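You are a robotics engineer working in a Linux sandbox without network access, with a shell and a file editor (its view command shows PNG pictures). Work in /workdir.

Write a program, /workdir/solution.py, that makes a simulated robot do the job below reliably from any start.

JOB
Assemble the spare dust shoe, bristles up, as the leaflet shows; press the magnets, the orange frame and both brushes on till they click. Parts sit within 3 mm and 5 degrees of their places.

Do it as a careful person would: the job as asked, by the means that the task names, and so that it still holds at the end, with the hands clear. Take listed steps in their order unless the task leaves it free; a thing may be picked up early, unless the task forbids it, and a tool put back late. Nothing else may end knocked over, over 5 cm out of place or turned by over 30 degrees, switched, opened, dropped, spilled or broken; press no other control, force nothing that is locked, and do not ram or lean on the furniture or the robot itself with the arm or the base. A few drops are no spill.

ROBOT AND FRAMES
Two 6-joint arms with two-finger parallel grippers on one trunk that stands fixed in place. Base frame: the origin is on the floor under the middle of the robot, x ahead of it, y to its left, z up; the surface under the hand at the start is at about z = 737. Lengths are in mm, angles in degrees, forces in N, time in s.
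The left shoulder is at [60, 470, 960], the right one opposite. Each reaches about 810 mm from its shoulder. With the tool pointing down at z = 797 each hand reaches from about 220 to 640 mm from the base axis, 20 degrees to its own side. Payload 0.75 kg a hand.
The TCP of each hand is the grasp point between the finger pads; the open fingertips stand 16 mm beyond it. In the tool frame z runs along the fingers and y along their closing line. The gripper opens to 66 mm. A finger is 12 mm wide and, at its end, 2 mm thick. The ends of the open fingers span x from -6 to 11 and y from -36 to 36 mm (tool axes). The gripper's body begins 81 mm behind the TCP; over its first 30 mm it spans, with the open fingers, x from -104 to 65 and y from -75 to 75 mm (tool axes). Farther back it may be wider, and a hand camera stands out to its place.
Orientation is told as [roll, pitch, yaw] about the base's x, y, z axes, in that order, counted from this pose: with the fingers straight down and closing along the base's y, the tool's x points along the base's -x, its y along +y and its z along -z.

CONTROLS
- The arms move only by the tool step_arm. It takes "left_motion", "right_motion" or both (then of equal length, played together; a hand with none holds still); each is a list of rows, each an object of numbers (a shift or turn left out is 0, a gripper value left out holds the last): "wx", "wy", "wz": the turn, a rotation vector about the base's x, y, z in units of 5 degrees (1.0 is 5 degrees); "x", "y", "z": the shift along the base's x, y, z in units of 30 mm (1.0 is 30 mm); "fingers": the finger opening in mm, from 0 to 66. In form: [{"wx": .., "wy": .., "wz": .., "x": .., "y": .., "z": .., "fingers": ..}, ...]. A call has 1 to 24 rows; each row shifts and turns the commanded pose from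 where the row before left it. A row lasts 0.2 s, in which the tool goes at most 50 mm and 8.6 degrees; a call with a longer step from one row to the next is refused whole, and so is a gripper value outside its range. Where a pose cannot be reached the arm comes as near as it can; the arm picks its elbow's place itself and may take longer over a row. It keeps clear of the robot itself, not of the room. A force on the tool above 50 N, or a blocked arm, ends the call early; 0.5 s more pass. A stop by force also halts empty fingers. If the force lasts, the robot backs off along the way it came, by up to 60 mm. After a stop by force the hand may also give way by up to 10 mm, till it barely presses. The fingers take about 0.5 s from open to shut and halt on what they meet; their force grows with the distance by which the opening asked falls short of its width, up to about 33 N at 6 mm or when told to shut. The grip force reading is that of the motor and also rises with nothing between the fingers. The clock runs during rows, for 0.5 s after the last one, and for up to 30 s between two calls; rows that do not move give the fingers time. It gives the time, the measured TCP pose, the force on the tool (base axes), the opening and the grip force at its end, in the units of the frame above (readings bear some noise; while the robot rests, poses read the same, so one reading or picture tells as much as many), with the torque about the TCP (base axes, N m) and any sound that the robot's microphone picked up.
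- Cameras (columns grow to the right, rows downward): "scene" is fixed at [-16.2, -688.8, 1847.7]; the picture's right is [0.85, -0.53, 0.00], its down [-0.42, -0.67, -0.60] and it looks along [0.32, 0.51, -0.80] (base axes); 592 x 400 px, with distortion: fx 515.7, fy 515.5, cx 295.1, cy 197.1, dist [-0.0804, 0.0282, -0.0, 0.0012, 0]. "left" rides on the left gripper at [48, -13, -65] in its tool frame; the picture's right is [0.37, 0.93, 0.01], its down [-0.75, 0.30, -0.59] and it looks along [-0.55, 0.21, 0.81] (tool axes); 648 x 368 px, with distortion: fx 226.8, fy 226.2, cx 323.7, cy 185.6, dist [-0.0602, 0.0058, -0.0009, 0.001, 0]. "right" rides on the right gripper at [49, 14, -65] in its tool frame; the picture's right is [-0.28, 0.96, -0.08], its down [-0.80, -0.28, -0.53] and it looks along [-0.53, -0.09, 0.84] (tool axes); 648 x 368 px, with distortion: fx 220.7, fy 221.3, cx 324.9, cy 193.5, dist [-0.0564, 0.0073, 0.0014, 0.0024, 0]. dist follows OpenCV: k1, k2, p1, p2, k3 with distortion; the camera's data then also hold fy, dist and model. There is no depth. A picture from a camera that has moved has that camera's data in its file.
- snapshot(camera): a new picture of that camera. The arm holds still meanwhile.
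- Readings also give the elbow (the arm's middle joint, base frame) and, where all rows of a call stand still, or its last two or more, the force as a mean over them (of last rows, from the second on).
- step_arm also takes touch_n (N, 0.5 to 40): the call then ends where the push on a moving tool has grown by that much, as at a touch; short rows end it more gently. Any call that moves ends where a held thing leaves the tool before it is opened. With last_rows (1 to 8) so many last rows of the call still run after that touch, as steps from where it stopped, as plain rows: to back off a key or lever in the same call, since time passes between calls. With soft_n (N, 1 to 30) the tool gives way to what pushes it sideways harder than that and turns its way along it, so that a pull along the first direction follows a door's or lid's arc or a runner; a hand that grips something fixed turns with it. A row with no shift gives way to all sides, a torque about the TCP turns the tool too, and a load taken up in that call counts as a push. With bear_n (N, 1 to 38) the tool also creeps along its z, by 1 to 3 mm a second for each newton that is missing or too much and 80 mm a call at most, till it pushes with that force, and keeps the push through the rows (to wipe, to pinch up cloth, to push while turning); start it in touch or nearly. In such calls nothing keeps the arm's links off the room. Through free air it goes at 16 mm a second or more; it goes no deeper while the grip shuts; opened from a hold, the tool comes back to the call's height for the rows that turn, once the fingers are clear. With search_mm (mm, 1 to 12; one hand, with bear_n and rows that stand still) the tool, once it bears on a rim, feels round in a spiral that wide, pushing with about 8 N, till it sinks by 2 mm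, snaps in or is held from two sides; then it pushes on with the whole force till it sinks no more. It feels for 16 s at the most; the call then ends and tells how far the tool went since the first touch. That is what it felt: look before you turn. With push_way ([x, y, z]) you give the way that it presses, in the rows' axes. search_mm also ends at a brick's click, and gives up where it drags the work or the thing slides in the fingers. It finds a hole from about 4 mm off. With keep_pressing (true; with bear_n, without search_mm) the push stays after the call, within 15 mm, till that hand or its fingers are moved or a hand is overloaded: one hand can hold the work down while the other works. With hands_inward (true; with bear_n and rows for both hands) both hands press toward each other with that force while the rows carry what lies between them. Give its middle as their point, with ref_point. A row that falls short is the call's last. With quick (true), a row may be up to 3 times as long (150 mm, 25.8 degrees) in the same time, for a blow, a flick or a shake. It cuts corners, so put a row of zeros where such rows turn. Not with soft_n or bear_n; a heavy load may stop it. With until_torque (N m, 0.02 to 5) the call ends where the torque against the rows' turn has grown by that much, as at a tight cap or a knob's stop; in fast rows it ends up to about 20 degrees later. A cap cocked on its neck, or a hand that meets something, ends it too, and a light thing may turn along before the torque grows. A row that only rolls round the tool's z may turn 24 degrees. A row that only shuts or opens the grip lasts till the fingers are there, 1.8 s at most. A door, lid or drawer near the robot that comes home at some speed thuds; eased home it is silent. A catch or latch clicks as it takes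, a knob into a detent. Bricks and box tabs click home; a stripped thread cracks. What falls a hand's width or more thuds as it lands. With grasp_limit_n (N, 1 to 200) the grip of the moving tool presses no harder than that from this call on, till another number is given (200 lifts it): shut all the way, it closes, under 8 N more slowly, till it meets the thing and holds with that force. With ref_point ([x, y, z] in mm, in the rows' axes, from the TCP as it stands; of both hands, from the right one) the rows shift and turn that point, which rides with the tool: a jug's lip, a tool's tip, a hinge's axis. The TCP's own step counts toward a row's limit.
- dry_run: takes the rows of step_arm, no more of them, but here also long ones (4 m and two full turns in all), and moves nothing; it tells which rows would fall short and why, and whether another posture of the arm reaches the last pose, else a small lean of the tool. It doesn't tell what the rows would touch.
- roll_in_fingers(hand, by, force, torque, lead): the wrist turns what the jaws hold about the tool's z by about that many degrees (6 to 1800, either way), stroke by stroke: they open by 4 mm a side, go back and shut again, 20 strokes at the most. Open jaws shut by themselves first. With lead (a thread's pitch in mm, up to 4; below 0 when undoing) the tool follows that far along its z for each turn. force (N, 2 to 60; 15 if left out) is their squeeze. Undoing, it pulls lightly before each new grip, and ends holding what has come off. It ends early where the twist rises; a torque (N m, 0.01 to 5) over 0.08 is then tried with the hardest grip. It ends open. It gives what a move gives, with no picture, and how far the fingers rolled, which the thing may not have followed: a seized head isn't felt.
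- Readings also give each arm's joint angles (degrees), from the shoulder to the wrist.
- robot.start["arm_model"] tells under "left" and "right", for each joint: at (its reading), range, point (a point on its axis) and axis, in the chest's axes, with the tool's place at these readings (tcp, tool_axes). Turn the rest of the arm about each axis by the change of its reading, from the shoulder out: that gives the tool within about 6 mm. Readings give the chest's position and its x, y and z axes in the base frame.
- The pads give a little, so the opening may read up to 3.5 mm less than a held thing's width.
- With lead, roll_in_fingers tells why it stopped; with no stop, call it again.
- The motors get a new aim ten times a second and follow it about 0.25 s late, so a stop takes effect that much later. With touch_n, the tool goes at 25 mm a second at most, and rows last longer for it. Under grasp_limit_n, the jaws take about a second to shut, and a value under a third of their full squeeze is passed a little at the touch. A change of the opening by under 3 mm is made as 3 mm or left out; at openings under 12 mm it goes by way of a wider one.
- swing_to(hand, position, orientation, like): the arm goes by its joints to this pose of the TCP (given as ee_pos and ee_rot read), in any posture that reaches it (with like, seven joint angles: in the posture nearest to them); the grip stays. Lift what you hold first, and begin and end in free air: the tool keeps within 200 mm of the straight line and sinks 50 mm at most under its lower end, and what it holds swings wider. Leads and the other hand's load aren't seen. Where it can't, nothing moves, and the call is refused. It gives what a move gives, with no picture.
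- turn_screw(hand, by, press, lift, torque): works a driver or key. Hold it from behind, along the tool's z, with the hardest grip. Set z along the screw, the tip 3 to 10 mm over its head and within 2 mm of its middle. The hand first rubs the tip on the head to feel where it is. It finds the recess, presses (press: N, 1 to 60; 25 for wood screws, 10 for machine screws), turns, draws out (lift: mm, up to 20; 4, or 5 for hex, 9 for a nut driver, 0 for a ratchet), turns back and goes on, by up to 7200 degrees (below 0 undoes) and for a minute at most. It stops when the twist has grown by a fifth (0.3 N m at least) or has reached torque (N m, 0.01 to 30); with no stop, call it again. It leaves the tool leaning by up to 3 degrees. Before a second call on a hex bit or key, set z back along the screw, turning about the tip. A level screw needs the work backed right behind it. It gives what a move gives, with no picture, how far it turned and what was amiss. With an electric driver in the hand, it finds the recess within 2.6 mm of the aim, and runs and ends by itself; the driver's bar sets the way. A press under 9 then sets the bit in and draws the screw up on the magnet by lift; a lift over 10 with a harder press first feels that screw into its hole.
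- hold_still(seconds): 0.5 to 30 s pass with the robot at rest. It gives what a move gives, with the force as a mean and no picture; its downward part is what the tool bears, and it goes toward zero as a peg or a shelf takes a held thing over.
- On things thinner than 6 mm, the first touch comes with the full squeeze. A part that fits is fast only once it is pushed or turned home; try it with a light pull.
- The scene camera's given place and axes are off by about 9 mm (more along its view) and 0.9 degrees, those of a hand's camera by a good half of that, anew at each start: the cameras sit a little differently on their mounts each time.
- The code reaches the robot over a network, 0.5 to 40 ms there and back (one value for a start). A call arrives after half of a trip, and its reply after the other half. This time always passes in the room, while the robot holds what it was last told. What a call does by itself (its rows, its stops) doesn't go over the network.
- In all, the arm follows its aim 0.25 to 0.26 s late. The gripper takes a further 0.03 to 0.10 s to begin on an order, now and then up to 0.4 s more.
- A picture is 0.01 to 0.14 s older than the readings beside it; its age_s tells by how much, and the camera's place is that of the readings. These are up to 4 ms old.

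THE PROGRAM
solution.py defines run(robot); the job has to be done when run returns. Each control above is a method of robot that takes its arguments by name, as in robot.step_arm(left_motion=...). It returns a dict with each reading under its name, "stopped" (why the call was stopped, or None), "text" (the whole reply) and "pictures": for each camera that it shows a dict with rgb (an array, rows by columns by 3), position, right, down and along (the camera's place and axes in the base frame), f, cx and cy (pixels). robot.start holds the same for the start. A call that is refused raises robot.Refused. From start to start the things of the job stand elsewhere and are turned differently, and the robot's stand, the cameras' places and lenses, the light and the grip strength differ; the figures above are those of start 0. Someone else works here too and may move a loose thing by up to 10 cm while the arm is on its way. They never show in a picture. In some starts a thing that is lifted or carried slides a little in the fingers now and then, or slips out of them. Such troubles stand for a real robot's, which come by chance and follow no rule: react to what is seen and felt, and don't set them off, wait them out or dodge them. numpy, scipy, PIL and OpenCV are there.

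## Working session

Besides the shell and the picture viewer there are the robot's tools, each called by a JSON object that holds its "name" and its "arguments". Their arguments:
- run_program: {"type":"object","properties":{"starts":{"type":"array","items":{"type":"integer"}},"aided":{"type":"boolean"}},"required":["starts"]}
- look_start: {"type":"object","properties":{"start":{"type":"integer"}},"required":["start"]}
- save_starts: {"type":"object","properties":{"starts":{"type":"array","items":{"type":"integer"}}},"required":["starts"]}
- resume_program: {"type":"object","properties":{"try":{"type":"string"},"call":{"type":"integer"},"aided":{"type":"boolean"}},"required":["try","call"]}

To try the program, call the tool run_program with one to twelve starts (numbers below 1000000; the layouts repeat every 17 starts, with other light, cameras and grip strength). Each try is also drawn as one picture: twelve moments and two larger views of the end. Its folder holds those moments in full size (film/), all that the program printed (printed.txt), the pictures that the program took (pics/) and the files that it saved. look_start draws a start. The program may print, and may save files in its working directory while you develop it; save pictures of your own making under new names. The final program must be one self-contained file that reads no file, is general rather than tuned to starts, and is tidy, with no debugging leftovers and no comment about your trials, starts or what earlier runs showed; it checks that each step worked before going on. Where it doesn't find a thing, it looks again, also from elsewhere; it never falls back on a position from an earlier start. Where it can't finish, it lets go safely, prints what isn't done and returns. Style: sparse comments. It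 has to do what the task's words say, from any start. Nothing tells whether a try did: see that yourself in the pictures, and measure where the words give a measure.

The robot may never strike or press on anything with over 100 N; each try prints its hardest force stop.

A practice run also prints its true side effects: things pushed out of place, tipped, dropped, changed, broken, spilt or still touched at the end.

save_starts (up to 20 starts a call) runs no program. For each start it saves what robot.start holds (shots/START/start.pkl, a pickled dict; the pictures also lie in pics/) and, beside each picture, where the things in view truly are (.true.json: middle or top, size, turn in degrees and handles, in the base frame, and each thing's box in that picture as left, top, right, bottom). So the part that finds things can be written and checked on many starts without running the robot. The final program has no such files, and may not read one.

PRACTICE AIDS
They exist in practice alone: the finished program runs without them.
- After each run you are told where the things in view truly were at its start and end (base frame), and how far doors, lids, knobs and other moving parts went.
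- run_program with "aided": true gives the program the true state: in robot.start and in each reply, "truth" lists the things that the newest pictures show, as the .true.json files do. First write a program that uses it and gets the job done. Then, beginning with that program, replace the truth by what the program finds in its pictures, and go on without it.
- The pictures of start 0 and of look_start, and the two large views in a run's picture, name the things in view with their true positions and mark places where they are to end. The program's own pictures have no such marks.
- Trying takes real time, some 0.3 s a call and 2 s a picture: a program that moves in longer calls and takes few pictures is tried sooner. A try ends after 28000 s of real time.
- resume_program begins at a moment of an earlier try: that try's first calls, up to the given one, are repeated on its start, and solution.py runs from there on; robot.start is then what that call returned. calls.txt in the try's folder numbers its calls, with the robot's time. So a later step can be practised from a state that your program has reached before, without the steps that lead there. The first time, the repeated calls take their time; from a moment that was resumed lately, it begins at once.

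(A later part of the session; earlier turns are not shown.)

```bash
cd /workdir && ls && wc -l src/* && cat dev/build.sh && cat dev/dbg.py && cat dev/brief.sh
```

```text
dev
pics
runs
shots
solution.py
src
start0
   102 src/1_math.py
   214 src/2_arm.py
   324 src/3_shapes.py
   433 src/4_vision.py
   344 src/5_bench.py
   238 src/6_hands.py
   202 src/7_handling.py
   305 src/8_job.py
  2162 total
#!/bin/bash
# build.sh [extra files appended after the library]
cd /workdir; cat src/[0-9]_*.py "$@" > solution.py; python3 -c "import ast;ast.parse(open('solution.py').read())"


# ---- development only: logging
import pickle as _pk, builtins as _b, zlib as _z, base64 as _b64, io as _io, traceback as _tb, time as _time
np.set_printoptions(precision=2, suppress=True, linewidth=200)
_LOG, _MOVES, _OUT, _TRUE = [], [], [], {}
_U = np.array([1, 1, 1, DEG, DEG, DEG])
def _p(*a): _OUT.append(' '.join(str(x) for x in a))
def print(*a): _p('!!', *a); _b.print(*a)
def _wrap(cls, name):
    def deco(f):
        old = getattr(cls, name); setattr(cls, name, lambda self, *a, **k: f(old, self, *a, **k))
    return deco
@_wrap(Hands, 'look')
def _(old, self, arm):
    v = old(self, arm); v.index = len(_LOG)
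    _LOG.append(dict(tag='', side=arm.side, joints=v.joints, opening=v.opening,
                     pic=dict(rgb=v.rgb.astype(np.uint8), f=v.focal[0], fy=v.focal[1], cx=v.centre[0], cy=v.centre[1], dist=v.lens),
                     cal=(arm.offsets, arm.mount, arm.table_tone, arm.shoulder), level=self.bench.level, scale=self.bench.scale,
                     parts=[(p.name, type(p.shape).__name__, p.pose) for p in self.bench.parts], shoe=[p.name for p in self.bench.shoe], maps=(self.bench.bare, self.bench.fixed),
                     load=arm.load and (arm.load.name, type(arm.load.shape).__name__, arm.load.pose), call=self.robot.n, truth=_TRUE.get(len(_LOG))))
    return v
@_wrap(Arm, 'read')
def _(old, self, reply):
    old(self, reply)
    for line in reply['text'].split('\n'):
        if not line.startswith(('stops so', 'time', 'left_', 'right_', 'chest', 'left joints', 'right joints')) and reply is not self.robot.start and line.strip():
            _p('   TEXT t=%.0f' % reply['time'], line[:130])
@_wrap(Bench, 'match')
def _(old, self, *a):
    _M[:] = [old(self, *a)]; return _M[0]
_M = []
@_wrap(Bench, 'track')
def _(old, self, view, part, *a, **k):
    before = part.pose; r = old(self, view, part, *a, **k); m = _M[0]
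    _p('   track #%d' % view.index, part.name, type(m.shape).__name__[:5] * ('magnet' in part.name), 'LOST' if not r else (gap(before, part.pose, part.middle) / _U)[[0, 1, 5]], 'share %.2f n %d' % (m.share, getattr(m, 'count', 0)), 'CUT' * (not m.whole))
    return r
@_wrap(Bench, 'surprise')
def _(old, self, view):
    r = old(self, view)
    if r: _p('   SURPRISE #%d' % view.index, r)
    return r
@_wrap(Arm, 'play')
def _(old, self, aims, *a, **k):
    try: return old(self, aims, *a, **k)
    finally: _MOVES.append(dict(side=self.side, aims=np.array(aims), aim=self.aim.copy(), q=self.joints.copy(), tau=self.jacobian(ORIGIN).T @ np.r_[self.force, self.torque] / 1000,
                       lead=self.lead.copy(), heading=self.heading.copy(), view=len(_LOG), k=k, call=self.robot.n, opening=self.opening, T=self.pose, force=self.force))
@_wrap(Arm, 'settle')
def _(old, self, goal, point=TIP, *a, **k):
    n = len(_MOVES); self._pt = point; self._goal = goal; r = old(self, goal, point, *a, **k); _p('   settle x%d' % (len(_MOVES) - n), gap(goal, self.pose, point) / _U); return r
@_wrap(Arm, 'approach')
def _(old, self, goal, depth=0.0, *a, **k):
    old(self, goal, depth, *a, **k)
    if depth == PECK: _p('   peck', gap(raised(self._goal, -3), self.pose, self._pt) / _U, 'F %.0f' % self.force[2])
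@_wrap(Arm, 'bear')
def _(old, self, f, *a, **k):
    old(self, f, *a, **k)
    if f: _p('   bear', f, gap(self._goal, self.pose, self._pt) / _U, 'F %.0f' % self.force[2], 'open', self.opening)
@_wrap(Handling, 'pick')
def _(old, self, arm, part, grips, index):
    _p('PICK', part.name, arm.side, 'at', part.place[:2].round(), 'grip', apply(grips.poses[index], TIP).round(), 'lean %.0f' % (grips.lean[index] / DEG), 'call', self.robot.n)
    try: old(self, arm, part, grips, index)
    finally: _p('   width %.1f closed %.1f lifted %.1f' % (grips.width[index], arm.load_width, arm.opening))
@_wrap(Handling, 'put')
def _(old, self, arm, place):
    _p('PUT', arm.load.name, arm.load.at(place).place[:2].round(), '%.0f' % (yaw_of(place) / DEG)); _PHASE[:] = ['put', 0]; return old(self, arm, place)
@_wrap(Handling, 'measure_load')
def _(old, self, view, *a):
    T = view.arm.load.pose; _FLOW[:] = []; r = old(self, view, *a)
    if view.arm.load.shape.colour != 'metal': _p('   held #%d' % view.index, 'UNSEEN' if T is view.arm.load.pose else gap(T, view.arm.load.pose, apply(inv(T), TIP)) / _U, *_FLOW)
    return r
_FLOW, _drift = [], drift
def drift(*a):
    r = _drift(*a); _FLOW.append('NOFLOW' if r is None else 'flow'); return r
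@_wrap(Hands, 'confirm')
def _(old, self, part, T, *a):
    r = old(self, part, T, *a)
    _p('CONFIRM #%d' % (len(_LOG) - 1), part.name, part.at(T).place[:2].round(), r, type(part.shape).__name__, *([part.place.round(1), 'dz %.1f tilt %.1f' % (part.pose[2, 3] - self.bench.level, tilt_of(part.pose) / DEG)] if r else [])); return r
@_wrap(Hands, 'blind_spot')
def _(old, self, *a):
    r = old(self, *a); _p('SEARCH', r.round()); return r
@_wrap(Job, 'insert')
def _(old, self, arm, part, *a):
    _p('INSERT', part.name, 'call', self.robot.n); _PHASE[:] = ['insert', 0]; return old(self, arm, part, *a)
@_wrap(Job, 'press')
def _(old, self, part, spots):
    _p('PRESS', part.name, np.round(spots[0][0]), 'call', self.robot.n); r = old(self, part, spots); _p('   HEIGHT', np.round(r, 1)); return r
@_wrap(Job, 'persist')
def _(old, self, part):
    _checkpoint(self, part.name); return old(self, part)
@_wrap(Hands, 'take_stock')
def _(old, self, *a):
    _checkpoint(self, 'recover'); return old(self, *a)
# test drops: (part name start, phase, index of the move in that phase, share of its rows)
_DROPS, _PHASE = [], ['', 0]
@_wrap(Arm, 'play')
def _(old, self, aims, fingers=None, rest=1):
    if self.load and _PHASE[0]:
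        for d in _DROPS[:1]:
            if self.load.name.startswith(d[0]) and _PHASE == list(d[1:3]):
                _DROPS.pop(0); self.robot.drop = True; _p('!! TEST DROP', d)
                return old(self, aims[:max(1, int(len(aims) * d[3]))], rest=0)
        _PHASE[1] += 1
    if not self.load: _PHASE[0] = ''
    return old(self, aims, fingers, rest=rest)
class _Counted:
    def __init__(s, r, n=0): s._r, s.n, s.start, s.Refused = r, n, r.start, r.Refused
    def __getattr__(s, k):
        f = getattr(s._r, k)
        def g(**kw):
            s.n += 1
            if s.__dict__.get('drop') and k == 'step_arm' and len(next(iter(kw.values()))) < 24:
                s.drop = False; rows = next(iter(kw.values())); side = next(iter(kw))[:-7]; rows[max(0, len(rows) - 2)]['fingers'] = min(66, s.last[side + '_opening'] + 8)
                r = dict(f(**kw)); r['stopped'] = 'test'; r['text'] += '\nthe held thing left the tool'; return r
            r = f(**kw)
            if k != 'snapshot': s.last = r
            if k == 'snapshot' and 'truth' in r: _TRUE[len(_LOG)] = r['truth']
            if k == 'snapshot' and 'heard' in r['text']: _p('!! HEARD IN SNAPSHOT', r['text'])
            return r
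        return g
class _P(_pk.Pickler):
    def persistent_id(s, o):
        if isinstance(o, _Counted): return 'ROBOT'
        if isinstance(o, View): return 'VIEW'
        if isinstance(o, type) and globals().get(o.__name__) is o and o.__module__ == Arm.__module__: return 'C' + o.__name__
def _checkpoint(H, name):
    f = _io.BytesIO(); _P(f).dump((H.robot.n, H)); open('cp_%d_%s.z' % (H.robot.n, name.replace(' ', '')), 'wb').write(_b64.b64encode(_z.compress(f.getvalue())))
    _p('CHECKPOINT', name, H.robot.n, 'level %.1f scale %.3f' % (H.bench.level, H.bench.scale) if name == 'first magnet' else '')
def _restore(robot, data):
    class U(_pk.Unpickler):
        def persistent_load(s, k): return robot if k == 'ROBOT' else None if k == 'VIEW' else globals()[k[1:]]
    robot.n, H = U(_io.BytesIO(_z.decompress(_b64.b64decode(data)))).load()
    if not hasattr(H.bench, 'foreign'):
        H.bench.foreign = opened(H.bench.fixed > 0, 12) > 0
        for a in H.arms: a.adrift = True
    return H
_run, _STATE = run, None
def _resumed(robot):
    job = _restore(robot, _STATE); bench = job.bench
    todo = [p for p in [*bench.magnets, *bench.inserts, bench.frame, *bench.brushes] if p not in bench.shoe]
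    try:
        if _RECOVER: job.take_stock()
        for part in todo[:_COUNT]: job.persist(part)
    except Failed as t: print('Stopped', t)
    job.finish()
def run(robot):
    robot = _Counted(robot); t = _time.process_time()
    try: (_resumed if _STATE else _run)(robot)
    except Exception: print('CRASH', _tb.format_exc()[-900:])
    finally:
        _p('cpu', round(_time.process_time() - t), 'MB', __import__('resource').getrusage(0).ru_maxrss // 1000)
        _pk.dump((dict(robot.start), _LOG), open('log.pkl', 'wb')); _pk.dump(_MOVES, open('moves.pkl', 'wb')); open('out.txt', 'w').write('\n'.join(_OUT) + '\n')
#!/bin/bash
for d in /workdir/runs/$1*; do echo "== $d"; python3 - $d/out.txt <<'P'
import sys,re
o=[]
for l in open(sys.argv[1]):
    w=l.split()
    if l.startswith('CHECK'): o.append('\n['+' '.join(w[1:])+']')
    elif l.startswith('PICK'): o.append(re.sub(r'PICK (\w+).*(left|right) at (\[.*?\]).*lean (\d+).*',lambda m:'%s:%s%s/%s'%(m[1],m[2][0].upper(),re.sub(r'\. *',',',m[3]).replace(',]',']').replace(' ',''),m[4]),l.strip()))
    elif l.startswith('PUT'): o.append('put')
    elif l.startswith('CONFIRM') and 'False' in l: o.append('no('+w[1]+w[2]+')')
    elif l.startswith('SEARCH'): o.append('search')
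    elif l.startswith('INSERT'): o.append('ins')
    elif l.startswith('PRESS'): o.append('press')
    elif not w: pass
    elif w[0]=='peck': o[-1]+='.'
    elif w[0]=='bear': o[-1]=re.sub(r'@\d+$','',o[-1])+'@'+w[1]
    elif w[0]=='HEIGHT': o.append('h'+w[1])
    elif w[0]=='TEXT': o.append('<'+' '.join(w[2:14]).replace('heard: ','')+'>')
    elif 'LOST' in l or 'UNSEEN' in l or 'NOFLOW' in l: o.append('('+w[0][0]+w[1]+')')
    elif w[0]=='SURPRISE': o.append(w[1])
    elif l.startswith(('!!','cpu')): o.append(l.strip())
print(' '.join(o))
P
done
```

```bash
cd /workdir && cat src/1_*.py src/2_*.py
```

```text
"""Assembles the spare dust shoe: magnets, collar and grille, frame, brushes.

Lengths are in mm, angles in radians, poses are 4 x 4 matrices.
"""
import itertools
from contextlib import suppress
from copy import copy
from functools import cached_property

import cv2
import numpy as np
from scipy.ndimage import gaussian_filter1d, maximum_filter1d
from scipy.optimize import least_squares
from scipy.spatial.transform import Rotation

DEG = np.pi / 180
UP = np.array([0.0, 0.0, 1.0])
ORIGIN = np.zeros(3)
RANDOM = np.random.default_rng(0)


class Failed(Exception):
    """A step did not work; it may be tried again."""


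# ---------------------------------------------------------------- poses

def rot(vector):
    return cv2.Rodrigues(np.array(vector, float))[0]


def rotvec(matrix):
    return Rotation.from_matrix(matrix).as_rotvec()


def pose(rotation, position):
    T = np.eye(4)
    T[:3, :3], T[:3, 3] = rotation, position
    return T


def shift(x, y, z):
    x, y, z = np.broadcast_arrays(x, y, z)
    T = np.tile(np.eye(4), x.shape + (1, 1))
    T[..., 0, 3], T[..., 1, 3], T[..., 2, 3] = x, y, z
    return T


def turn(axis, angle):
    i, j = {'x': (1, 2), 'y': (2, 0), 'z': (0, 1)}[axis]
    T = np.tile(np.eye(4), np.shape(angle) + (1, 1))
    T[..., i, i] = T[..., j, j] = np.cos(angle)
    T[..., j, i] = np.sin(angle)
    T[..., i, j] = -T[..., j, i]
    return T


def flat(x, y, z, yaw):
    return shift(x, y, z) @ turn('z', yaw)


def raised(T, height):
    return shift(0, 0, height) @ T


def yaw_of(T):
    return np.arctan2(T[..., 1, 0], T[..., 0, 0])


def tilt_of(T):
    return np.arccos(np.clip(np.abs(T[..., 2, 2]), 0, 1))


def wrap(angle, period=2 * np.pi):
    return (angle + period / 2) % period - period / 2


def apply(T, points):
    points = np.asarray(points, float)
    if points.ndim == 1:
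        return T[..., :3, :3] @ points + T[..., :3, 3]
    return points @ np.swapaxes(T[..., :3, :3], -1, -2) + T[..., None, :3, 3]


def twisted(T, twist, point):
    """T shifted and turned (base axes) about a point given in its own frame."""
    R = rot(twist[3:]) @ T[:3, :3]
    return pose(R, apply(T, point) + twist[:3] - R @ point)


def gap(A, B, point=ORIGIN):
    """The twist about a point of their own frame that takes A to B."""
    return np.r_[apply(B, point) - apply(A, point), rotvec(B[:3, :3] @ A[:3, :3].T)]


def norm(v):
    return np.linalg.norm(v, axis=-1)


inv = np.linalg.inv


# ---------------------------------------------------------------- arms

DOWN = turn('y', np.pi)
TIP = np.array([3.5, 0.0, 16.0])
WIDE_OPEN = 66.0
UPPER_ARM, FOREARM, HAND = np.array([59.55, 0.0, 300.0]), 300.0, 199.74
JOINT_LOW = np.array([-170, -60, 36, -100, 14, -170]) * DEG
JOINT_HIGH = np.array([170, 65, 155, 100, 121, 170]) * DEG
DEAD_BAND = np.array([0.27, 0.80, 0.52, 0.12, 0.14, 0.30]) * DEG
JITTER = np.array([0.08, 0.13, 0.15, 0.10, 0.16, 0.20]) * DEG
SAG = np.array([0.0, -1.3, -0.5, 0.0, 0.1, 0.0]) * DEG
RUN_UP = np.array([0.3, 0.0, 0.4, 0.25, 0.0, 0.7]) * DEG
STIFFNESS = np.array([110.0, 240.0, 230.0, 40.0, 100.0, 25.0]) * 1000


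def forward(shoulder, q):
    """Tool pose, joint axes and points on them."""
    R1 = rot([0, 0, q[0]])
    R2 = R1 @ rot([0, q[1], 0])
    R3 = R2 @ rot([0, q[2], 0])
    R4 = R3 @ rot([0, 0, q[3]])
    R6 = R4 @ rot([0, q[4], 0]) @ rot([0, 0, q[5]])
    elbow = shoulder + R2 @ UPPER_ARM
    wrist = elbow + FOREARM * R3[:, 2]
    axes = np.array([UP, R1[:, 1], R1[:, 1], R3[:, 2], R4[:, 1], R6[:, 2]])
    return pose(R6, wrist + HAND * R6[:, 2]), axes, np.array([shoulder, shoulder, elbow, wrist, wrist, wrist])


def backward(shoulder, T):
    """Joint angles for one tool pose or many; out of reach, the elbow comes out straight."""
    wrist = T[..., :3, 3] - HAND * T[..., :3, 2] - shoulder
    upper, crook = norm(UPPER_ARM), np.arctan2(UPPER_ARM[0], UPPER_ARM[2])
    bend = np.arccos(np.clip((norm(wrist) ** 2 - upper ** 2 - FOREARM ** 2) / (2 * upper * FOREARM), -1, 1))
    waist = np.arctan2(wrist[..., 1], wrist[..., 0])
    lean = (np.arctan2(norm(wrist[..., :2]), wrist[..., 2]) - crook
            - np.arctan2(FOREARM * np.sin(bend), upper + FOREARM * np.cos(bend)))
    M = turn('y', -(lean + bend + crook)) @ turn('z', -waist) @ T
    return np.stack([waist, lean, bend + crook, np.arctan2(M[..., 1, 2], M[..., 0, 2]),
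                     np.arccos(np.clip(M[..., 2, 2], -1, 1)), np.arctan2(M[..., 2, 1], -M[..., 2, 0])], -1)


def in_range(q, margin=0.0):
    return ((q > JOINT_LOW + margin) & (q < JOINT_HIGH - margin)).all(-1)


def camera_pose(picture):
    U, _, V = np.linalg.svd(np.array([picture['right'], picture['down'], picture['along']], float).T)
    return pose(U @ V, picture['position'])


class Arm:
    """One arm, steered joint by joint so that sag and friction can be allowed for."""

    def __init__(self, robot, side):
        self.robot, self.side = robot, side
        start = robot.start
        self.told_shoulder = np.round(start['chest position']) + start['arm_model'][side]['point'][1]
        self.shoulder = self.told_shoulder
        self.signs = np.array([-1, 1, 1, -1, 1, -1] if side == 'left' else [1] * 6)
        self.offsets = np.zeros(6)
        self.clicks = self.pops = 0
        self.load, self.load_width, self.load_view, self.slipped = None, 0.0, None, False
        self.table_tone = 0.0
        self.read(start)
        self.mount = inv(self.pose) @ camera_pose(start['pictures'][side])
        self.start_afresh()

    def start_afresh(self):
        """Takes the robot to be aiming at where the arm rests."""
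        self.lead = np.c_[SAG, DEAD_BAND]
        self.doubt = np.array([np.diag([0.5 * DEG, 0.15 * band + 0.02 * DEG]) ** 2 for band in DEAD_BAND])
        self.heading = np.zeros(6)
        self.aim, self.adrift = self.aim_for(self.joints, 0), True

    def take_aim(self):
        """Sets the robot's aim outright, as rows only shift it."""
        T = forward(self.told_shoulder, self.aim)[0]
        angles = Rotation.from_matrix(T[:3, :3] @ DOWN[:3, :3].T).as_euler('xyz', degrees=True)
        with suppress(self.robot.Refused):
            self.read(self.robot.swing_to(hand=self.side, position=T[:3, 3].tolist(), orientation=angles.tolist(),
                                          like=np.insert(self.aim * self.signs / DEG, 2, 0).tolist()))
            self.adrift = False

    def read(self, reply):
        def value(name):
            return np.array(reply[f'{self.side}_{name}'], float)

        q = value('joint angles')[[0, 1, 3, 4, 5, 6]] * self.signs * DEG
        told = pose(Rotation.from_euler('xyz', value('ee_rot') * DEG).as_matrix() @ DOWN[:3, :3], value('ee_pos'))
        T, axes, points = forward(self.told_shoulder, q)
        weight = 1 / np.repeat([0.12, 0.06 * DEG], 3)
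        J = np.c_[np.cross(axes, T[:3, 3] - points), axes].T * weight[:, None]
        self.joints = q + np.linalg.solve(J.T @ J + np.eye(6) / (0.03 * DEG) ** 2, J.T @ (gap(T, told) * weight))
        self.opening = float(value('opening'))
        self.force, self.torque = value('contact_force'), value('ft_torque') * 1000
        self.listen(reply)

    def listen(self, reply):
        self.slipped |= 'left the tool' in reply['text']
        heard = ' '.join(line for line in reply['text'].splitlines() if line.startswith('heard'))
        self.clicks += heard.count('snap') + heard.count('click')
        self.pops += heard.count('pop')

    def pose_at(self, q):
        return forward(self.shoulder, q + self.offsets)[0]

    @property
    def pose(self):
        return self.pose_at(self.joints)

    def solve(self, T):
        return backward(self.shoulder, T) - self.offsets

    def jacobian(self, point):
        T, axes, points = forward(self.shoulder, self.joints + self.offsets)
        return np.c_[np.cross(axes, apply(T, point) - points), axes].T

    def play(self, aims, fingers=None, rest=1):
        """Sends joint aims as rows."""
        rows, last = [], forward(self.shoulder, self.aim)[0]
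        for aim in aims:
            T = forward(self.shoulder, aim)[0]
            step = gap(last, T)
            count = int(max(norm(step[:3]) / 48, norm(step[3:]) / (8.3 * DEG))) + 1
            step = step / count / np.repeat([30, 5 * DEG], 3)
            rows += [dict(zip(('x', 'y', 'z', 'wx', 'wy', 'wz'), map(float, step))) for _ in range(count)]
            last, self.aim = T, aim
        rows += [{'x': 0.0} for _ in range(rest)]
        if fingers is not None:
            rows[0]['fingers'] = float(np.clip(fingers, 0, WIDE_OPEN))
        for first in range(0, len(rows), 24):
            reply = self.robot.step_arm(**{f'{self.side}_motion': rows[first:first + 24]})
            self.read(reply)
            if reply['stopped'] or 'out of reach' in reply['text']:
                self.start_afresh()
                raise Failed(f'the {self.side} hand ' + ('lost its hold' if self.slipped else 'was stopped'))

    def aim_for(self, q, heading):
        """The aim that brings the joints to rest at q when they come from the given side."""
        return q + (self.lead[:, 0] + heading * self.lead[:, 1]) * self.weight_on(q)

    @staticmethod
    def weight_on(q):
        reach = 306 * np.sin(q[1] + 0.196) + FOREARM * np.sin(q[1] + q[2])
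        return np.array([1, 0.2 + 0.8 * reach / 540, 1, 1, 1, 1])

    def follow(self, path, free=True, fingers=None):
        """Runs through joint positions; in free air it learns how far each joint trails its aim."""
        aims, before, last = [], self.joints, self.joints.copy()
        moved, turning = np.zeros(6, bool), before
        for q in path:
            moving = np.abs(q - last) > 0.03 * DEG
            turning = np.where(moving & (np.sign(q - last) != self.heading), last, turning)
            self.heading[moving], last[moving] = np.sign(q - last)[moving], q[moving]
            moved |= moving
            aims.append(np.where(moved, self.aim_for(last, self.heading), self.aim))
        self.play(aims, fingers)
        self.doubt += np.diag([1, 0.01]) * (0.02 * DEG + 0.006 * np.abs(self.joints - before)[:5].max()) ** 2
        error = (self.aim - self.aim_for(self.joints, self.heading)) / self.weight_on(self.joints)
        slid = (self.joints - turning) * self.heading > 0.2 * DEG
        for j in np.nonzero(free & moved & (slid | (error * self.heading > 0)))[0]:
            way = np.array([1, self.heading[j]])
            gain = self.doubt[j] @ way / (way @ self.doubt[j] @ way + JITTER[j] ** 2)
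            self.lead[j] += gain * np.clip(error[j], -DEG, DEG)
            self.doubt[j] -= np.outer(gain, way @ self.doubt[j])

    def line(self, goal, pace=12.0, free=True, fingers=None):
        """Moves the fingertips straight to a pose, pace mm a row."""
        start, twist = self.pose, gap(self.pose, goal, TIP)
        count = int(max(norm(twist[:3]) / pace, norm(twist[3:]) / (0.4 * pace * DEG))) + 1
        path = self.solve(np.array([twisted(start, twist * (k + 1) / count, TIP) for k in range(count)]))
        if not in_range(path, -8 * DEG).all():
            raise Failed(f'the {self.side} arm does not reach')
        lead = self.lead.copy()
        self.follow(path, free, fingers)
        if free and twist[2] < 0 and gap(goal, self.pose, TIP)[2] > 12:
            self.lead = lead
            raise Failed(f'the {self.side} hand met something')

    def approach(self, goal, depth=0.0, away=ORIGIN):
        """Comes down to a pose, every joint sliding in from the same side each time, and goes on by depth."""
        path = self.solve(raised(goal, np.r_[6, 10, 10, 6, 3, np.linspace(0, -depth, 3 if depth else 1)]))
        run = self.solve(shift(*away) @ raised(goal, 10)) - path[4]
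        run = np.where(run < -0.02 * DEG, np.minimum(run, -RUN_UP), np.maximum(run, RUN_UP))
        path[1:4] = path[4] + np.outer([1, 1, 0.45], run)
        self.follow(path, free=False)

    def settle(self, goal, point=TIP, within=0.8, tries=4, away=ORIGIN):
        """Approaches until a point of the tool is in place; returns the twist to add to such a goal."""
        trim = np.zeros(6)
        for attempt in range(tries):
            self.approach(twisted(goal, trim, point), away=away)
            error = gap(self.pose, goal, point)
            trim += np.clip(error, -3, 3) / (1.2 + 0.6 * attempt)
            if norm(error[:2]) < within and abs(error[2]) < 1.1:
                break
        return trim

    def circle(self, middle, radii):
        """Moves round a pose in level circles."""
        angles = np.arange(10) * 36 * DEG
        x, y = np.outer(radii, np.cos(angles)).ravel(), np.outer(radii, np.sin(angles)).ravel()
        self.follow(self.solve(shift(np.r_[x, 0], np.r_[y, 0], 0) @ middle), free=False)

    def bear(self, force, point=TIP):
        """Pushes straight down with this force from where the tool stands."""
        torque = self.jacobian(point)[2] * -force
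        heading = np.clip(torque / 1500, -1, 1)
        aim = self.aim_for(self.joints, heading) + torque / STIFFNESS
        self.heading = np.where(np.abs(heading) > 0.5, np.sign(heading), self.heading)
        self.play([(self.aim + aim) / 2, aim], rest=2)

    def fingers(self, opening):
        self.play([], opening, rest=3)
```

```bash
cd /workdir && cat src/6_*.py src/7_*.py
```

```text
# ---------------------------------------------------------------- looking and moving

TABLE_GUESS = 740.0


class Changed(Failed):
    """The bench no longer looks as mapped."""


def cheapest(costs):
    return np.unravel_index(costs.argmin(), costs.shape)


def level_ways(arm, goal):
    """The stations of bent ways to a pose, along which the load turns about the upright."""
    start, point = arm.pose, apply(arm.load.pose, arm.load.middle)
    yaw = wrap(yaw_of(goal @ turn('z', np.pi / 2)) - yaw_of(start @ turn('z', np.pi / 2)))
    bends = range(-135, 136, 45)
    for swing, delay, x, y in itertools.product((yaw, yaw - np.copysign(2 * np.pi, yaw)), (0.5, 1, 2), bends, bends):
        rest = gap(start, twisted(goal, np.r_[0, 0, 0, 0, 0, -swing], point), point)
        stations = arm.solve(np.array([twisted(twisted(start, share * rest, point),
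                                               np.r_[np.sin(np.pi * share) * np.array([x, y, 0, 0, 0]), swing * share ** delay], point)
                                       for share in (0.2, 0.4, 0.6, 0.8)]))
        if in_range(stations, 2 * DEG).all():
            yield stations


class Hands:
    """Both arms at the bench; one works while the other waits beside its shoulder."""

    def __init__(self, robot):
        self.robot = robot
        self.arms = [Arm(robot, 'left'), Arm(robot, 'right')]
        self.bench = Bench(TABLE_GUESS, 0.97)
        self.working, self.view, self.wary = None, None, True

    def look(self, arm):
        arm.read(self.robot.hold_still(seconds=0.5))
        reply = self.robot.snapshot(camera=arm.side)
        arm.listen(reply)
        self.view = View(arm, reply['pictures'][arm.side])
        return self.view

    def costs(self, grips, poses, skipped, only=(True, True)):
        """By arm, pose and grip; a little chance keeps a second try from repeating the first."""
        costs = np.array([grips.costs(arm, poses, skipped, use) for arm, use in zip(self.arms, only)])
        return costs + RANDOM.uniform(0, 0.15, (2, 1, len(grips.poses)))

    def route(self, arm, stations, skyline):
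        """The cost and the joint positions of a way through these stations, lifted over what stands there."""
        held = apply(arm.load.pose, arm.load.volume(8)) if arm.load else finger_edges(WIDE_OPEN)
        skin = np.vstack([HAND_SKIN, finger_edges(arm.opening), finger_edges(0), held])
        pace = np.array([2.2, 2.2, 3, 6, 4, 8] if arm.load else [4, 4, 5, 8, 6, 8]) * DEG
        path = []
        for a, b in zip(stations, stations[1:]):
            count = int(np.abs((b - a) / pace).max() + 1.5)
            path += [a + (b - a) * (k + 1) / count for k in range(count)]
        tools = np.array([arm.pose_at(q) for q in path])
        lifts = maximum_filter1d(np.clip(22 - headroom(skyline, apply(tools, skin)), 0, None), 5)
        path = arm.solve(np.array([raised(arm.pose, lifts[0]), *raised(tools, lifts),
                                   *raised(tools[-1], np.arange(0, lifts[-1] + 1, 15)[::-1])]))
        slack = np.min([arm.joints - JOINT_LOW, JOINT_HIGH - arm.joints, np.zeros(6)], 0)
        if lifts.max() > 110 or not in_range(path, slack - 5 * DEG).all():
            return np.inf, path
        cost = lifts.max() + 6 * len(path)
        if arm.load:
            # A load is best carried low, level and over the free table.
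            points = apply(raised(tools, lifts), held)
            tops = points[..., 2].max(1)
            beneath = on_map(np.where(self.bench.bare, skyline - self.bench.level, 50), points)
            cost += (0.7 * (tops - tops.min()) + beneath.max(1) + beneath.mean(1)).sum()
        return cost, path

    def go(self, arm, goal):
        """Takes a hand through free air to a pose."""
        if self.working not in (None, arm):
            self.park(self.working)
        self.working = arm
        if arm.adrift:
            arm.take_aim()
        start, end = arm.joints, arm.solve(goal)
        ways = [[], [np.r_[q[0], np.array([5, 88, 0, 87]) * DEG, q[5]] for q in (start, end)]]
        ways += [[np.r_[(start + share * (end - start))[:5], q[5]] for q in (start, end)] for share in (0, 0.5, 1)]
        ways += list(level_ways(arm, goal)) if arm.load else []
        skyline = cv2.dilate(self.bench.skyline(), disc(18))
        cost, path = min((self.route(arm, [start, *way, end], skyline) for way in ways), key=lambda route: route[0])
        if not np.isfinite(cost):
            raise Failed(f'no free way for the {arm.side} hand')
        arm.follow(path, fingers=None if arm.load else WIDE_OPEN)

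    def park(self, arm):
        self.working = None
        self.go(arm, shift(300, arm.shoulder[1], 1020) @ DOWN)
        self.working = None

    def overview(self, arm):
        y, yaw = (230, -15) if arm.side == 'left' else (-120, 15)
        views = []
        for x, z, pitch in ((250, 980, 0), (370, 980, 0), (480, 950, -18)):
            self.go(arm, shift(x, y, z) @ turn('y', pitch * DEG) @ turn('z', yaw * DEG) @ DOWN)
            views.append(self.look(arm))
        return views

    def look_round(self, arm, target):
        """Views of a point from postures that differ in every joint."""
        views, sign = [], 1 if arm.side == 'left' else -1
        bearing = np.arctan2(*(target - arm.shoulder)[1::-1])
        for reach, swing, spin, height in ((400, 0, 0, 330), (540, -14, -70, 390), (540, 8, 60, 390), (545, 0, 150, 350)):
            wrist = apply(flat(*arm.shoulder[:2], target[2], bearing + sign * swing * DEG), [reach, 0, height])
            sight = (target - wrist) / norm(target - wrist)
            axis = np.cross(sight, UP)
            lean = pose(rot(axis / norm(axis) * np.arccos(-sight[2])), wrist + HAND * sight)
            goal = lean @ turn('z', bearing + sign * spin * DEG) @ DOWN
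            if in_range(arm.solve(goal)):
                self.go(arm, goal)
                views.append(self.look(arm))
        return views

    def survey(self):
        """Calibrates both arms on the body and the frame; returns the views taken."""
        marks = [self.bench.body, self.bench.frame]
        views, mounts, sightings = [], {}, []

        def note(new):
            views.extend(new)
            for view, part in itertools.product(new, marks):
                match = sighting(view, part, TABLE_GUESS)
                if match:
                    sightings.append((view, part, match))

        for arm in self.arms:
            self.park(arm)
        for arm in self.arms:
            new = self.overview(arm)
            information = find_mount(new).information
            mounts[arm] = arm.mount, np.linalg.cholesky(information).T
            tones = []
            for view in new:
                view.locate()
                tone, weight = view.plan(greyness(cv2.blur(view.rgb, (3, 3))), TABLE_GUESS)
                tones.append(tone[(weight > 0.1) & (np.abs(GRID - [420, 110]) < [110, 270]).all(-1)])
            arm.table_tone = np.median(np.concatenate(tones))
            note(new)
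        target = np.mean([part.at(T).place for part in marks for _, T in candidates(views, part, TABLE_GUESS, 1)], 0)
        for arm in self.arms[::-1]:
            note(self.look_round(arm, target))
        level, scale, _ = calibrate(mounts, sightings, TABLE_GUESS)
        self.bench = Bench(level, scale)
        for view in views:
            view.locate()
        return views

    def close_look(self, place, distance, views):
        """Adds to the views one of a place from near by and from a new side; False if no hand gets there."""
        mark = Part('mark', Magnet(), T=shift(*place[:2], max(place[2], self.bench.level + 10)))
        grips = Grips(self.bench, mark, wall_grips(0, 0, range(0, 180, 15), 0, 50), np.arange(-48, 49, 12))
        grips.poses = grips.poses @ shift(0, 0, -distance)
        costs = self.costs(grips, [mark.pose], [])[:, 0] + 1.5 * grips.lean
        for cost, arm in zip(costs, self.arms):
            sights = (grips.poses @ arm.mount)[:, None, :3, 3] * np.linspace(0.1, 1, 40)[:, None]
            cost += 2 * (headroom(cv2.dilate(self.bench.skyline(), disc(9)), mark.pose[:3, 3] + sights) < 0)
            cost += ramp(on_map(room_in(closed(self.bench.bare, 30)), place - 0.3 * sights[:, -1]), 30, 0)
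            cost += sum(ramp(norm(mark.pose[:3, 3] + sights[:, -1] - view.eye), 90, 30) for view in views)
            cost += 0.3 * (arm is not self.working) + 5 * bool(arm.load)
        k, index = cheapest(costs)
        if not np.isfinite(costs[k, index]):
            return False
        self.go(self.arms[k], mark.pose @ grips.poses[index])
        views.append(self.look(self.arms[k]))
        return True

    def confirm(self, part, T, views):
        """Looks closely whether a part lies near a pose; if so, it is placed there."""
        place, distance = part.at(self.bench.levelled(part, T)).place, 110 if part.shape.symmetry == 1 else 70
        return self.close_look(place, distance, views) and self.bench.identify(views, part, T)

    def blind_spot(self, views, near, avoided):
        """The place where the most table is yet to be seen, the nearer to a point the sooner."""
        bench = self.bench
        plans = [view.plan(view.colours['table'], bench.level) for view in views]
        unseen = ramp(np.max([(table > 0.7) * weight for table, weight in plans], 0), 1.0, 0.0)
        unseen *= closed(bench.bare, 24) * (bench.fixed < 60)
        for part in bench.others(None):
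            unseen *= bench.footprint(part) > 3
        unseen = cv2.blur(unseen ** 3, (7, 7)) / (1 + (norm(GRID - near[:2]) / 120) ** 2)
        for place in avoided:
            unseen *= ~around(place, 50)
        return np.r_[GRID[cheapest(-unseen)], bench.level]

    def find(self, part, views, patience=0):
        """Looks for a part where it was last, then where the views suggest, then where they showed nothing."""
        self.bench.place(part, None)
        if part.last is not None and (self.confirm(part, part.last, views) or self.bench.presume_on_seat(part)):
            return True
        near = np.mean([other.place for other in self.bench.others(None)], 0) if part.last is None else part.last[:3, 3]
        refuted, searched = [], []
        while True:
            guesses = [T for mark, T in self.bench.guesses(views, part)
                       if mark > 0.15 + 0.15 * sum(norm(part.at(T).place - place) < 15 for place in refuted)]
            if guesses and len(refuted) < 4 + len(searched):
                if self.confirm(part, guesses[0], views):
                    return True
                refuted.append(part.at(guesses[0]).place)
            elif len(searched) < patience:
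                searched.append(self.blind_spot(views, near, searched))
                self.close_look(searched[-1], 130, views)
            else:
                return False

    def lay_out(self):
        """Calibrates, finds the kit and maps the table."""
        views = self.survey()
        bench = self.bench
        for part in bench.parts:
            bench.place(part, next((T for mark, T in bench.guesses(views, part) if mark > 0.15), None))
        bench.chart(views)
        for part in bench.parts:
            self.find(part, views, 8)
        bench.chart(views)
        bench.revise(views)

    def look_over(self):
        return [view for arm in sorted(self.arms, key=lambda arm: arm is not self.working) for view in self.overview(arm)]

    def take_stock(self):
        """Looks the whole bench over and finds what has moved; True if anything had."""
        bench, views = self.bench, self.look_over()
        doubtful = {part: part.pose for part in [bench.anchor, *bench.loose()] if part.pose is None or part.is_magnet
                    or Match(views, part, spread(0.7, 0.3, 0.1, 0.5), bench.others(part), radii=(1.5,)).share < 0.5}
        for part in doubtful:
            if not part.is_magnet:
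                bench.place(part, None)
        for part in sorted(doubtful, key=lambda part: (part.is_magnet, doubtful[part] is None)):
            self.find(part, views)
        bench.revise(views)
        return any(T is None or part.pose is None or norm(part.at(T).place - part.place) > 8 for part, T in doubtful.items())


# ---------------------------------------------------------------- handling

REGRIP_COST = 1.2
LEANING_REACH = 720.0
TIPPING_TURN = 80 * DEG


class Handling(Hands):
    """Picking parts up and putting them down."""

    def watch(self, arm, part=None, off=6.0):
        """Looks whether all is as mapped, and brings the load and one part up to date; True if that was seen."""
        view = self.look(arm)
        if arm.load:
            self.measure_load(view)
        seen = part is not None and self.bench.follow(view, part, off)
        change = self.wary and self.bench.surprise(view)
        if change:
            raise Changed(change)
        return seen

    def pick(self, arm, part, grips, index):
        bench, grip, width = self.bench, grips.poses[index], grips.width[index]
        round_part, planned, askew = part.shape.symmetry == np.inf, yaw_of(part.pose), bench.askew(part)

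        def goal():
            return part.pose @ turn('z', (planned - yaw_of(part.pose)) * round_part) @ grip

        def check(off, needed):
            if not self.watch(arm, part, off) and needed or abs(wrap(yaw_of(part.pose) - planned)) > 25 * DEG:
                bench.place(part, None)
                raise Failed(f'the {part.name} is not where it was')

        self.go(arm, raised(goal(), HOVER - 40) @ shift(0, 0, -40))
        check(6, not askew or part.shape.colour != 'metal')
        arm.line(raised(goal(), part.shape.height + 10 - apply(grip, TIP)[2]), fingers=width + 16)
        check(3, not askew and part.shape.colour != 'dark')
        arm.line(raised(goal(), 8))
        arm.settle(goal(), within=1.3)
        if gap(goal(), arm.pose, TIP)[2] < 5:
            arm.fingers(0)
        if abs(arm.opening - width + 1) > (2.2 if part.shape.colour == 'metal' and not askew else 6):
            bench.place(part, bench.levelled(part, part.pose))
            bench.place(part, None)
            self.release(arm, width)
            raise Failed(f'the fingers missed the {part.name}')
        held = inv(arm.pose) @ part.pose
        held[1, 3] -= apply(inv(arm.pose) @ goal(), TIP)[1]
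        arm.load, arm.load_width, arm.load_view, arm.slipped = part.at(held), arm.opening, None, False
        bench.place(part, None)
        if part.shape.colour != 'metal':
            self.measure_load(self.look(arm), not askew)
        arm.line(raised(arm.pose, CARRY))
        self.feel_load(arm)

    def held_part(self, arm):
        return next(part for part in self.bench.parts if part.name == arm.load.name)

    def feel_load(self, arm):
        part = self.held_part(arm)
        part.last = arm.pose @ arm.load.pose
        if arm.slipped or arm.opening < arm.load_width - max(3.5, 0.4 * arm.load_width):
            arm.load, arm.slipped = None, False
            raise Failed(f'the {part.name} slipped out')

    def measure_load(self, view, on_table=False):
        """Updates how the load sits in the fingers, where it shows beside them."""
        arm, brush = view.arm, isinstance(view.arm.load.shape, Brush)
        self.feel_load(arm)
        if arm.load.shape.colour == 'metal':
            return
        held = drift(arm.load_view, view, arm.load) if brush and arm.load_view else None
        load = view.load[0] if held is None else arm.load.at(view.tool @ held)
        axes, point = np.kron(np.eye(2), view.tool[:3, :3]), apply(inv(load.pose) @ view.tool, TIP)

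        def fitted(slide, radii):
            doubt = np.diag(np.square([slide, 0.5, slide, 1 * DEG, 2 * slide * DEG, 2 * DEG]))
            return Match([view], load, axes @ doubt @ axes.T, point=point, radii=radii)

        if held is None:
            match, enough, wide = fitted(0.5, (4, 2.5, 1.5)), 0.35 if brush and on_table else 0.55, (12, 8, 5, 2.5, 1.5)
            if match.share < 0.7:
                wider = ([Match([view], load, spread(0.8, 0.3, 0.3, 3), point=point, radii=wide)] if on_table
                         else [fitted(3, wide), fitted(5, (25, 18, *wide))])
                match = max(match, *wider, key=lambda other: other.share + 0.15 * (other is match))
        else:
            as_it_is = Match([view], load, spread(0.2, 0.2, 0.3, 0.3), point=point, radii=(2.5, 1.5))
            match, enough = fitted(0.7, (14, 10, 7, 4, 2.5, 1.5)), max(0.82, as_it_is.share + 0.15)
        if match.share > enough and match.count > 12:
            held = inv(view.tool) @ match.pose
        arm.load_view = view if on_table or held is not None else None
        if held is not None:
            arm.load.pose = held

    def release(self, arm, width, height=HOVER):
        arm.load = None
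        arm.fingers(width + 12)
        arm.line(raised(arm.pose, height))

    def put(self, arm, place):
        part = self.held_part(arm)
        self.go(arm, raised(place @ inv(arm.load.pose), CARRY))
        self.watch(arm)
        goal = place @ inv(arm.load.pose)
        arm.line(raised(goal, 8))
        arm.line(raised(goal, -0.7), pace=3, free=False)
        self.feel_load(arm)
        part.shape = arm.load.shape
        self.bench.place(part, place)
        self.release(arm, arm.load_width + 4)

    def set_down(self, arm):
        """Puts what a hand holds on a near piece of the table that it sees to be free."""
        view = self.look(arm)
        table, weight = view.plan(view.colours['table'], self.bench.level)
        spots = self.bench.spots(arm.load, 900, (table > 0.5) | (weight < 0.1))
        grips = Grips(self.bench, arm.load, [(0, 0, 0, 0, arm.load_width)], [0])
        grips.poses[:] = inv(arm.load.pose)
        costs = (grips.costs(arm, raised(spots, 4), [])[:, 0] + 3 * self.bench.detour(view.load[0], spots)
                 + 2 * (on_map(weight, apply(spots, arm.load.middle)) < 0.1))
        if not np.isfinite(costs.min(initial=np.inf)):
            raise Failed(f'no place to set the {arm.load.name} down')
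        self.put(arm, spots[costs.argmin()])

    def relocate(self, part, spots, extra, limit=np.inf):
        """Moves a part to the cheapest of these spots; False if none comes under the limit."""
        grips = Grips(self.bench, part, leans=range(-54, 55, 9)) if part.is_magnet else Grips(self.bench, part)
        beneath = self.bench.shoe if self.bench.askew(part) else []
        taking = self.costs(grips, [part.pose], [part])
        if not np.isfinite(taking.min()):
            taking = self.costs(grips, [part.pose], [part, *beneath])
        costs = (taking + 1.5 * grips.lean + grips.strain + self.costs(grips, spots, [part], np.isfinite(taking))
                 + np.reshape(extra, (-1, 1)))
        if not costs.min(initial=np.inf) < limit:
            return False
        k, spot, index = cheapest(np.where(costs < limit, costs, np.inf) + self.bench.detour(part, spots)[:, None])
        self.pick(self.arms[k], part, grips, index)
        self.put(self.arms[k], spots[spot])
        return True

    def set_aside(self, part, region=True):
        """Moves a part to a region of the table, if it can be near the arm that works on the shoe."""
        spots = self.bench.spots(part, 400, region)
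        shoulder = min((arm.shoulder for arm in self.arms), key=lambda point: norm(point - self.bench.body.last[:3, 3]))
        return self.relocate(part, spots, 1.5 * ramp(norm((apply(spots, part.middle) - shoulder)[:, :2]), 500, 720))

    def make_room(self, part):
        """Moves away the neighbour that is most in the way; the body only while little is fitted to it."""
        bench = self.bench
        distance = bench.footprint(part)
        movable = bench.loose() + [bench.body] * (len(bench.shoe) <= 3)
        nearness = {other: distance[bench.footprint(other) < 3].min() - other.shape.height / 2
                    for other in movable if other.name != part.name and other.pose is not None}
        for reach, other in itertools.product((70, 120), sorted(nearness, key=nearness.get)):
            if nearness[other] < reach and self.set_aside(other, distance > reach - 15 + other.shape.height):
                return
        raise Failed(f'the hands cannot get at the {part.name}')

    def fetch(self, part, grips, using):
        """Picks a part up with a grip that suits its use (costs by arm and grip) and returns which.

        Where that is not to be had, it shifts the part or a neighbour instead and returns None.
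        """
        direct = self.costs(grips, [part.pose], [part])[:, 0] + using
        if direct.min() > using.min() + REGRIP_COST:
            within_reach = around(self.arms[cheapest(using)[0]].shoulder, LEANING_REACH + part.middle[0])
            spots = self.bench.spots(part, 600, within_reach)
            later = (self.costs(grips, spots, [part], using < using.min() + 2.5) + using[:, None]).min((0, 2))
            usable = np.isfinite(later)
            if self.relocate(part, spots[usable], later[usable] + REGRIP_COST, direct.min()):
                return None
        if not np.isfinite(direct.min()):
            return self.make_room(part)
        k, index = cheapest(direct)
        self.pick(self.arms[k], part, grips, index)
        return k, index

    def stand(self, magnet, next_grips, next_use):
        """Takes a lying magnet with the hand leaning one way and sets it upright leaning the other."""
        grips = Grips(self.bench, magnet, magnet.shape.grips[:1], (-44, -39, -34, 34, 39, 44))
        ahead = np.sign(grips.poses[:, 0, 2])
        grips.poses = shift(-2.5 * ahead, 0, 0) @ grips.poses
        upright = Part(magnet.name, Magnet(), magnet.scale)
        spots = self.bench.spots(upright, 600)
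        costs = np.full((2, len(spots), len(ahead)), np.inf)
        turns = {}
        for sign in (1, -1):
            turns[sign] = shift(0, 0, 8.3 * magnet.scale) @ turn('y', sign * TIPPING_TURN) @ shift(*-magnet.middle)
            costs = np.minimum(costs, self.costs(grips, spots @ turns[sign], [magnet], [ahead == sign] * 2))
        onward = self.costs(next_grips, spots, [magnet], next_use < next_use.min() + 0.5) + next_use[:, None]
        costs += (np.minimum(onward.min((0, 2)) - next_use.min(), 2.5) + self.bench.detour(magnet, spots))[:, None]
        costs += 0.5 * (grips.poses[:, 2, 0] < 0)
        if not np.isfinite(costs.min()):
            raise Failed(f'no place to stand the {magnet.name}')
        taken = self.fetch(magnet, grips, costs.min(1))
        if taken:
            k, index = taken
            arm = self.arms[k]
            arm.load = upright.at(arm.load.pose @ inv(turns[ahead[index]]))
            self.put(arm, spots[costs[k, :, index].argmin()])
```

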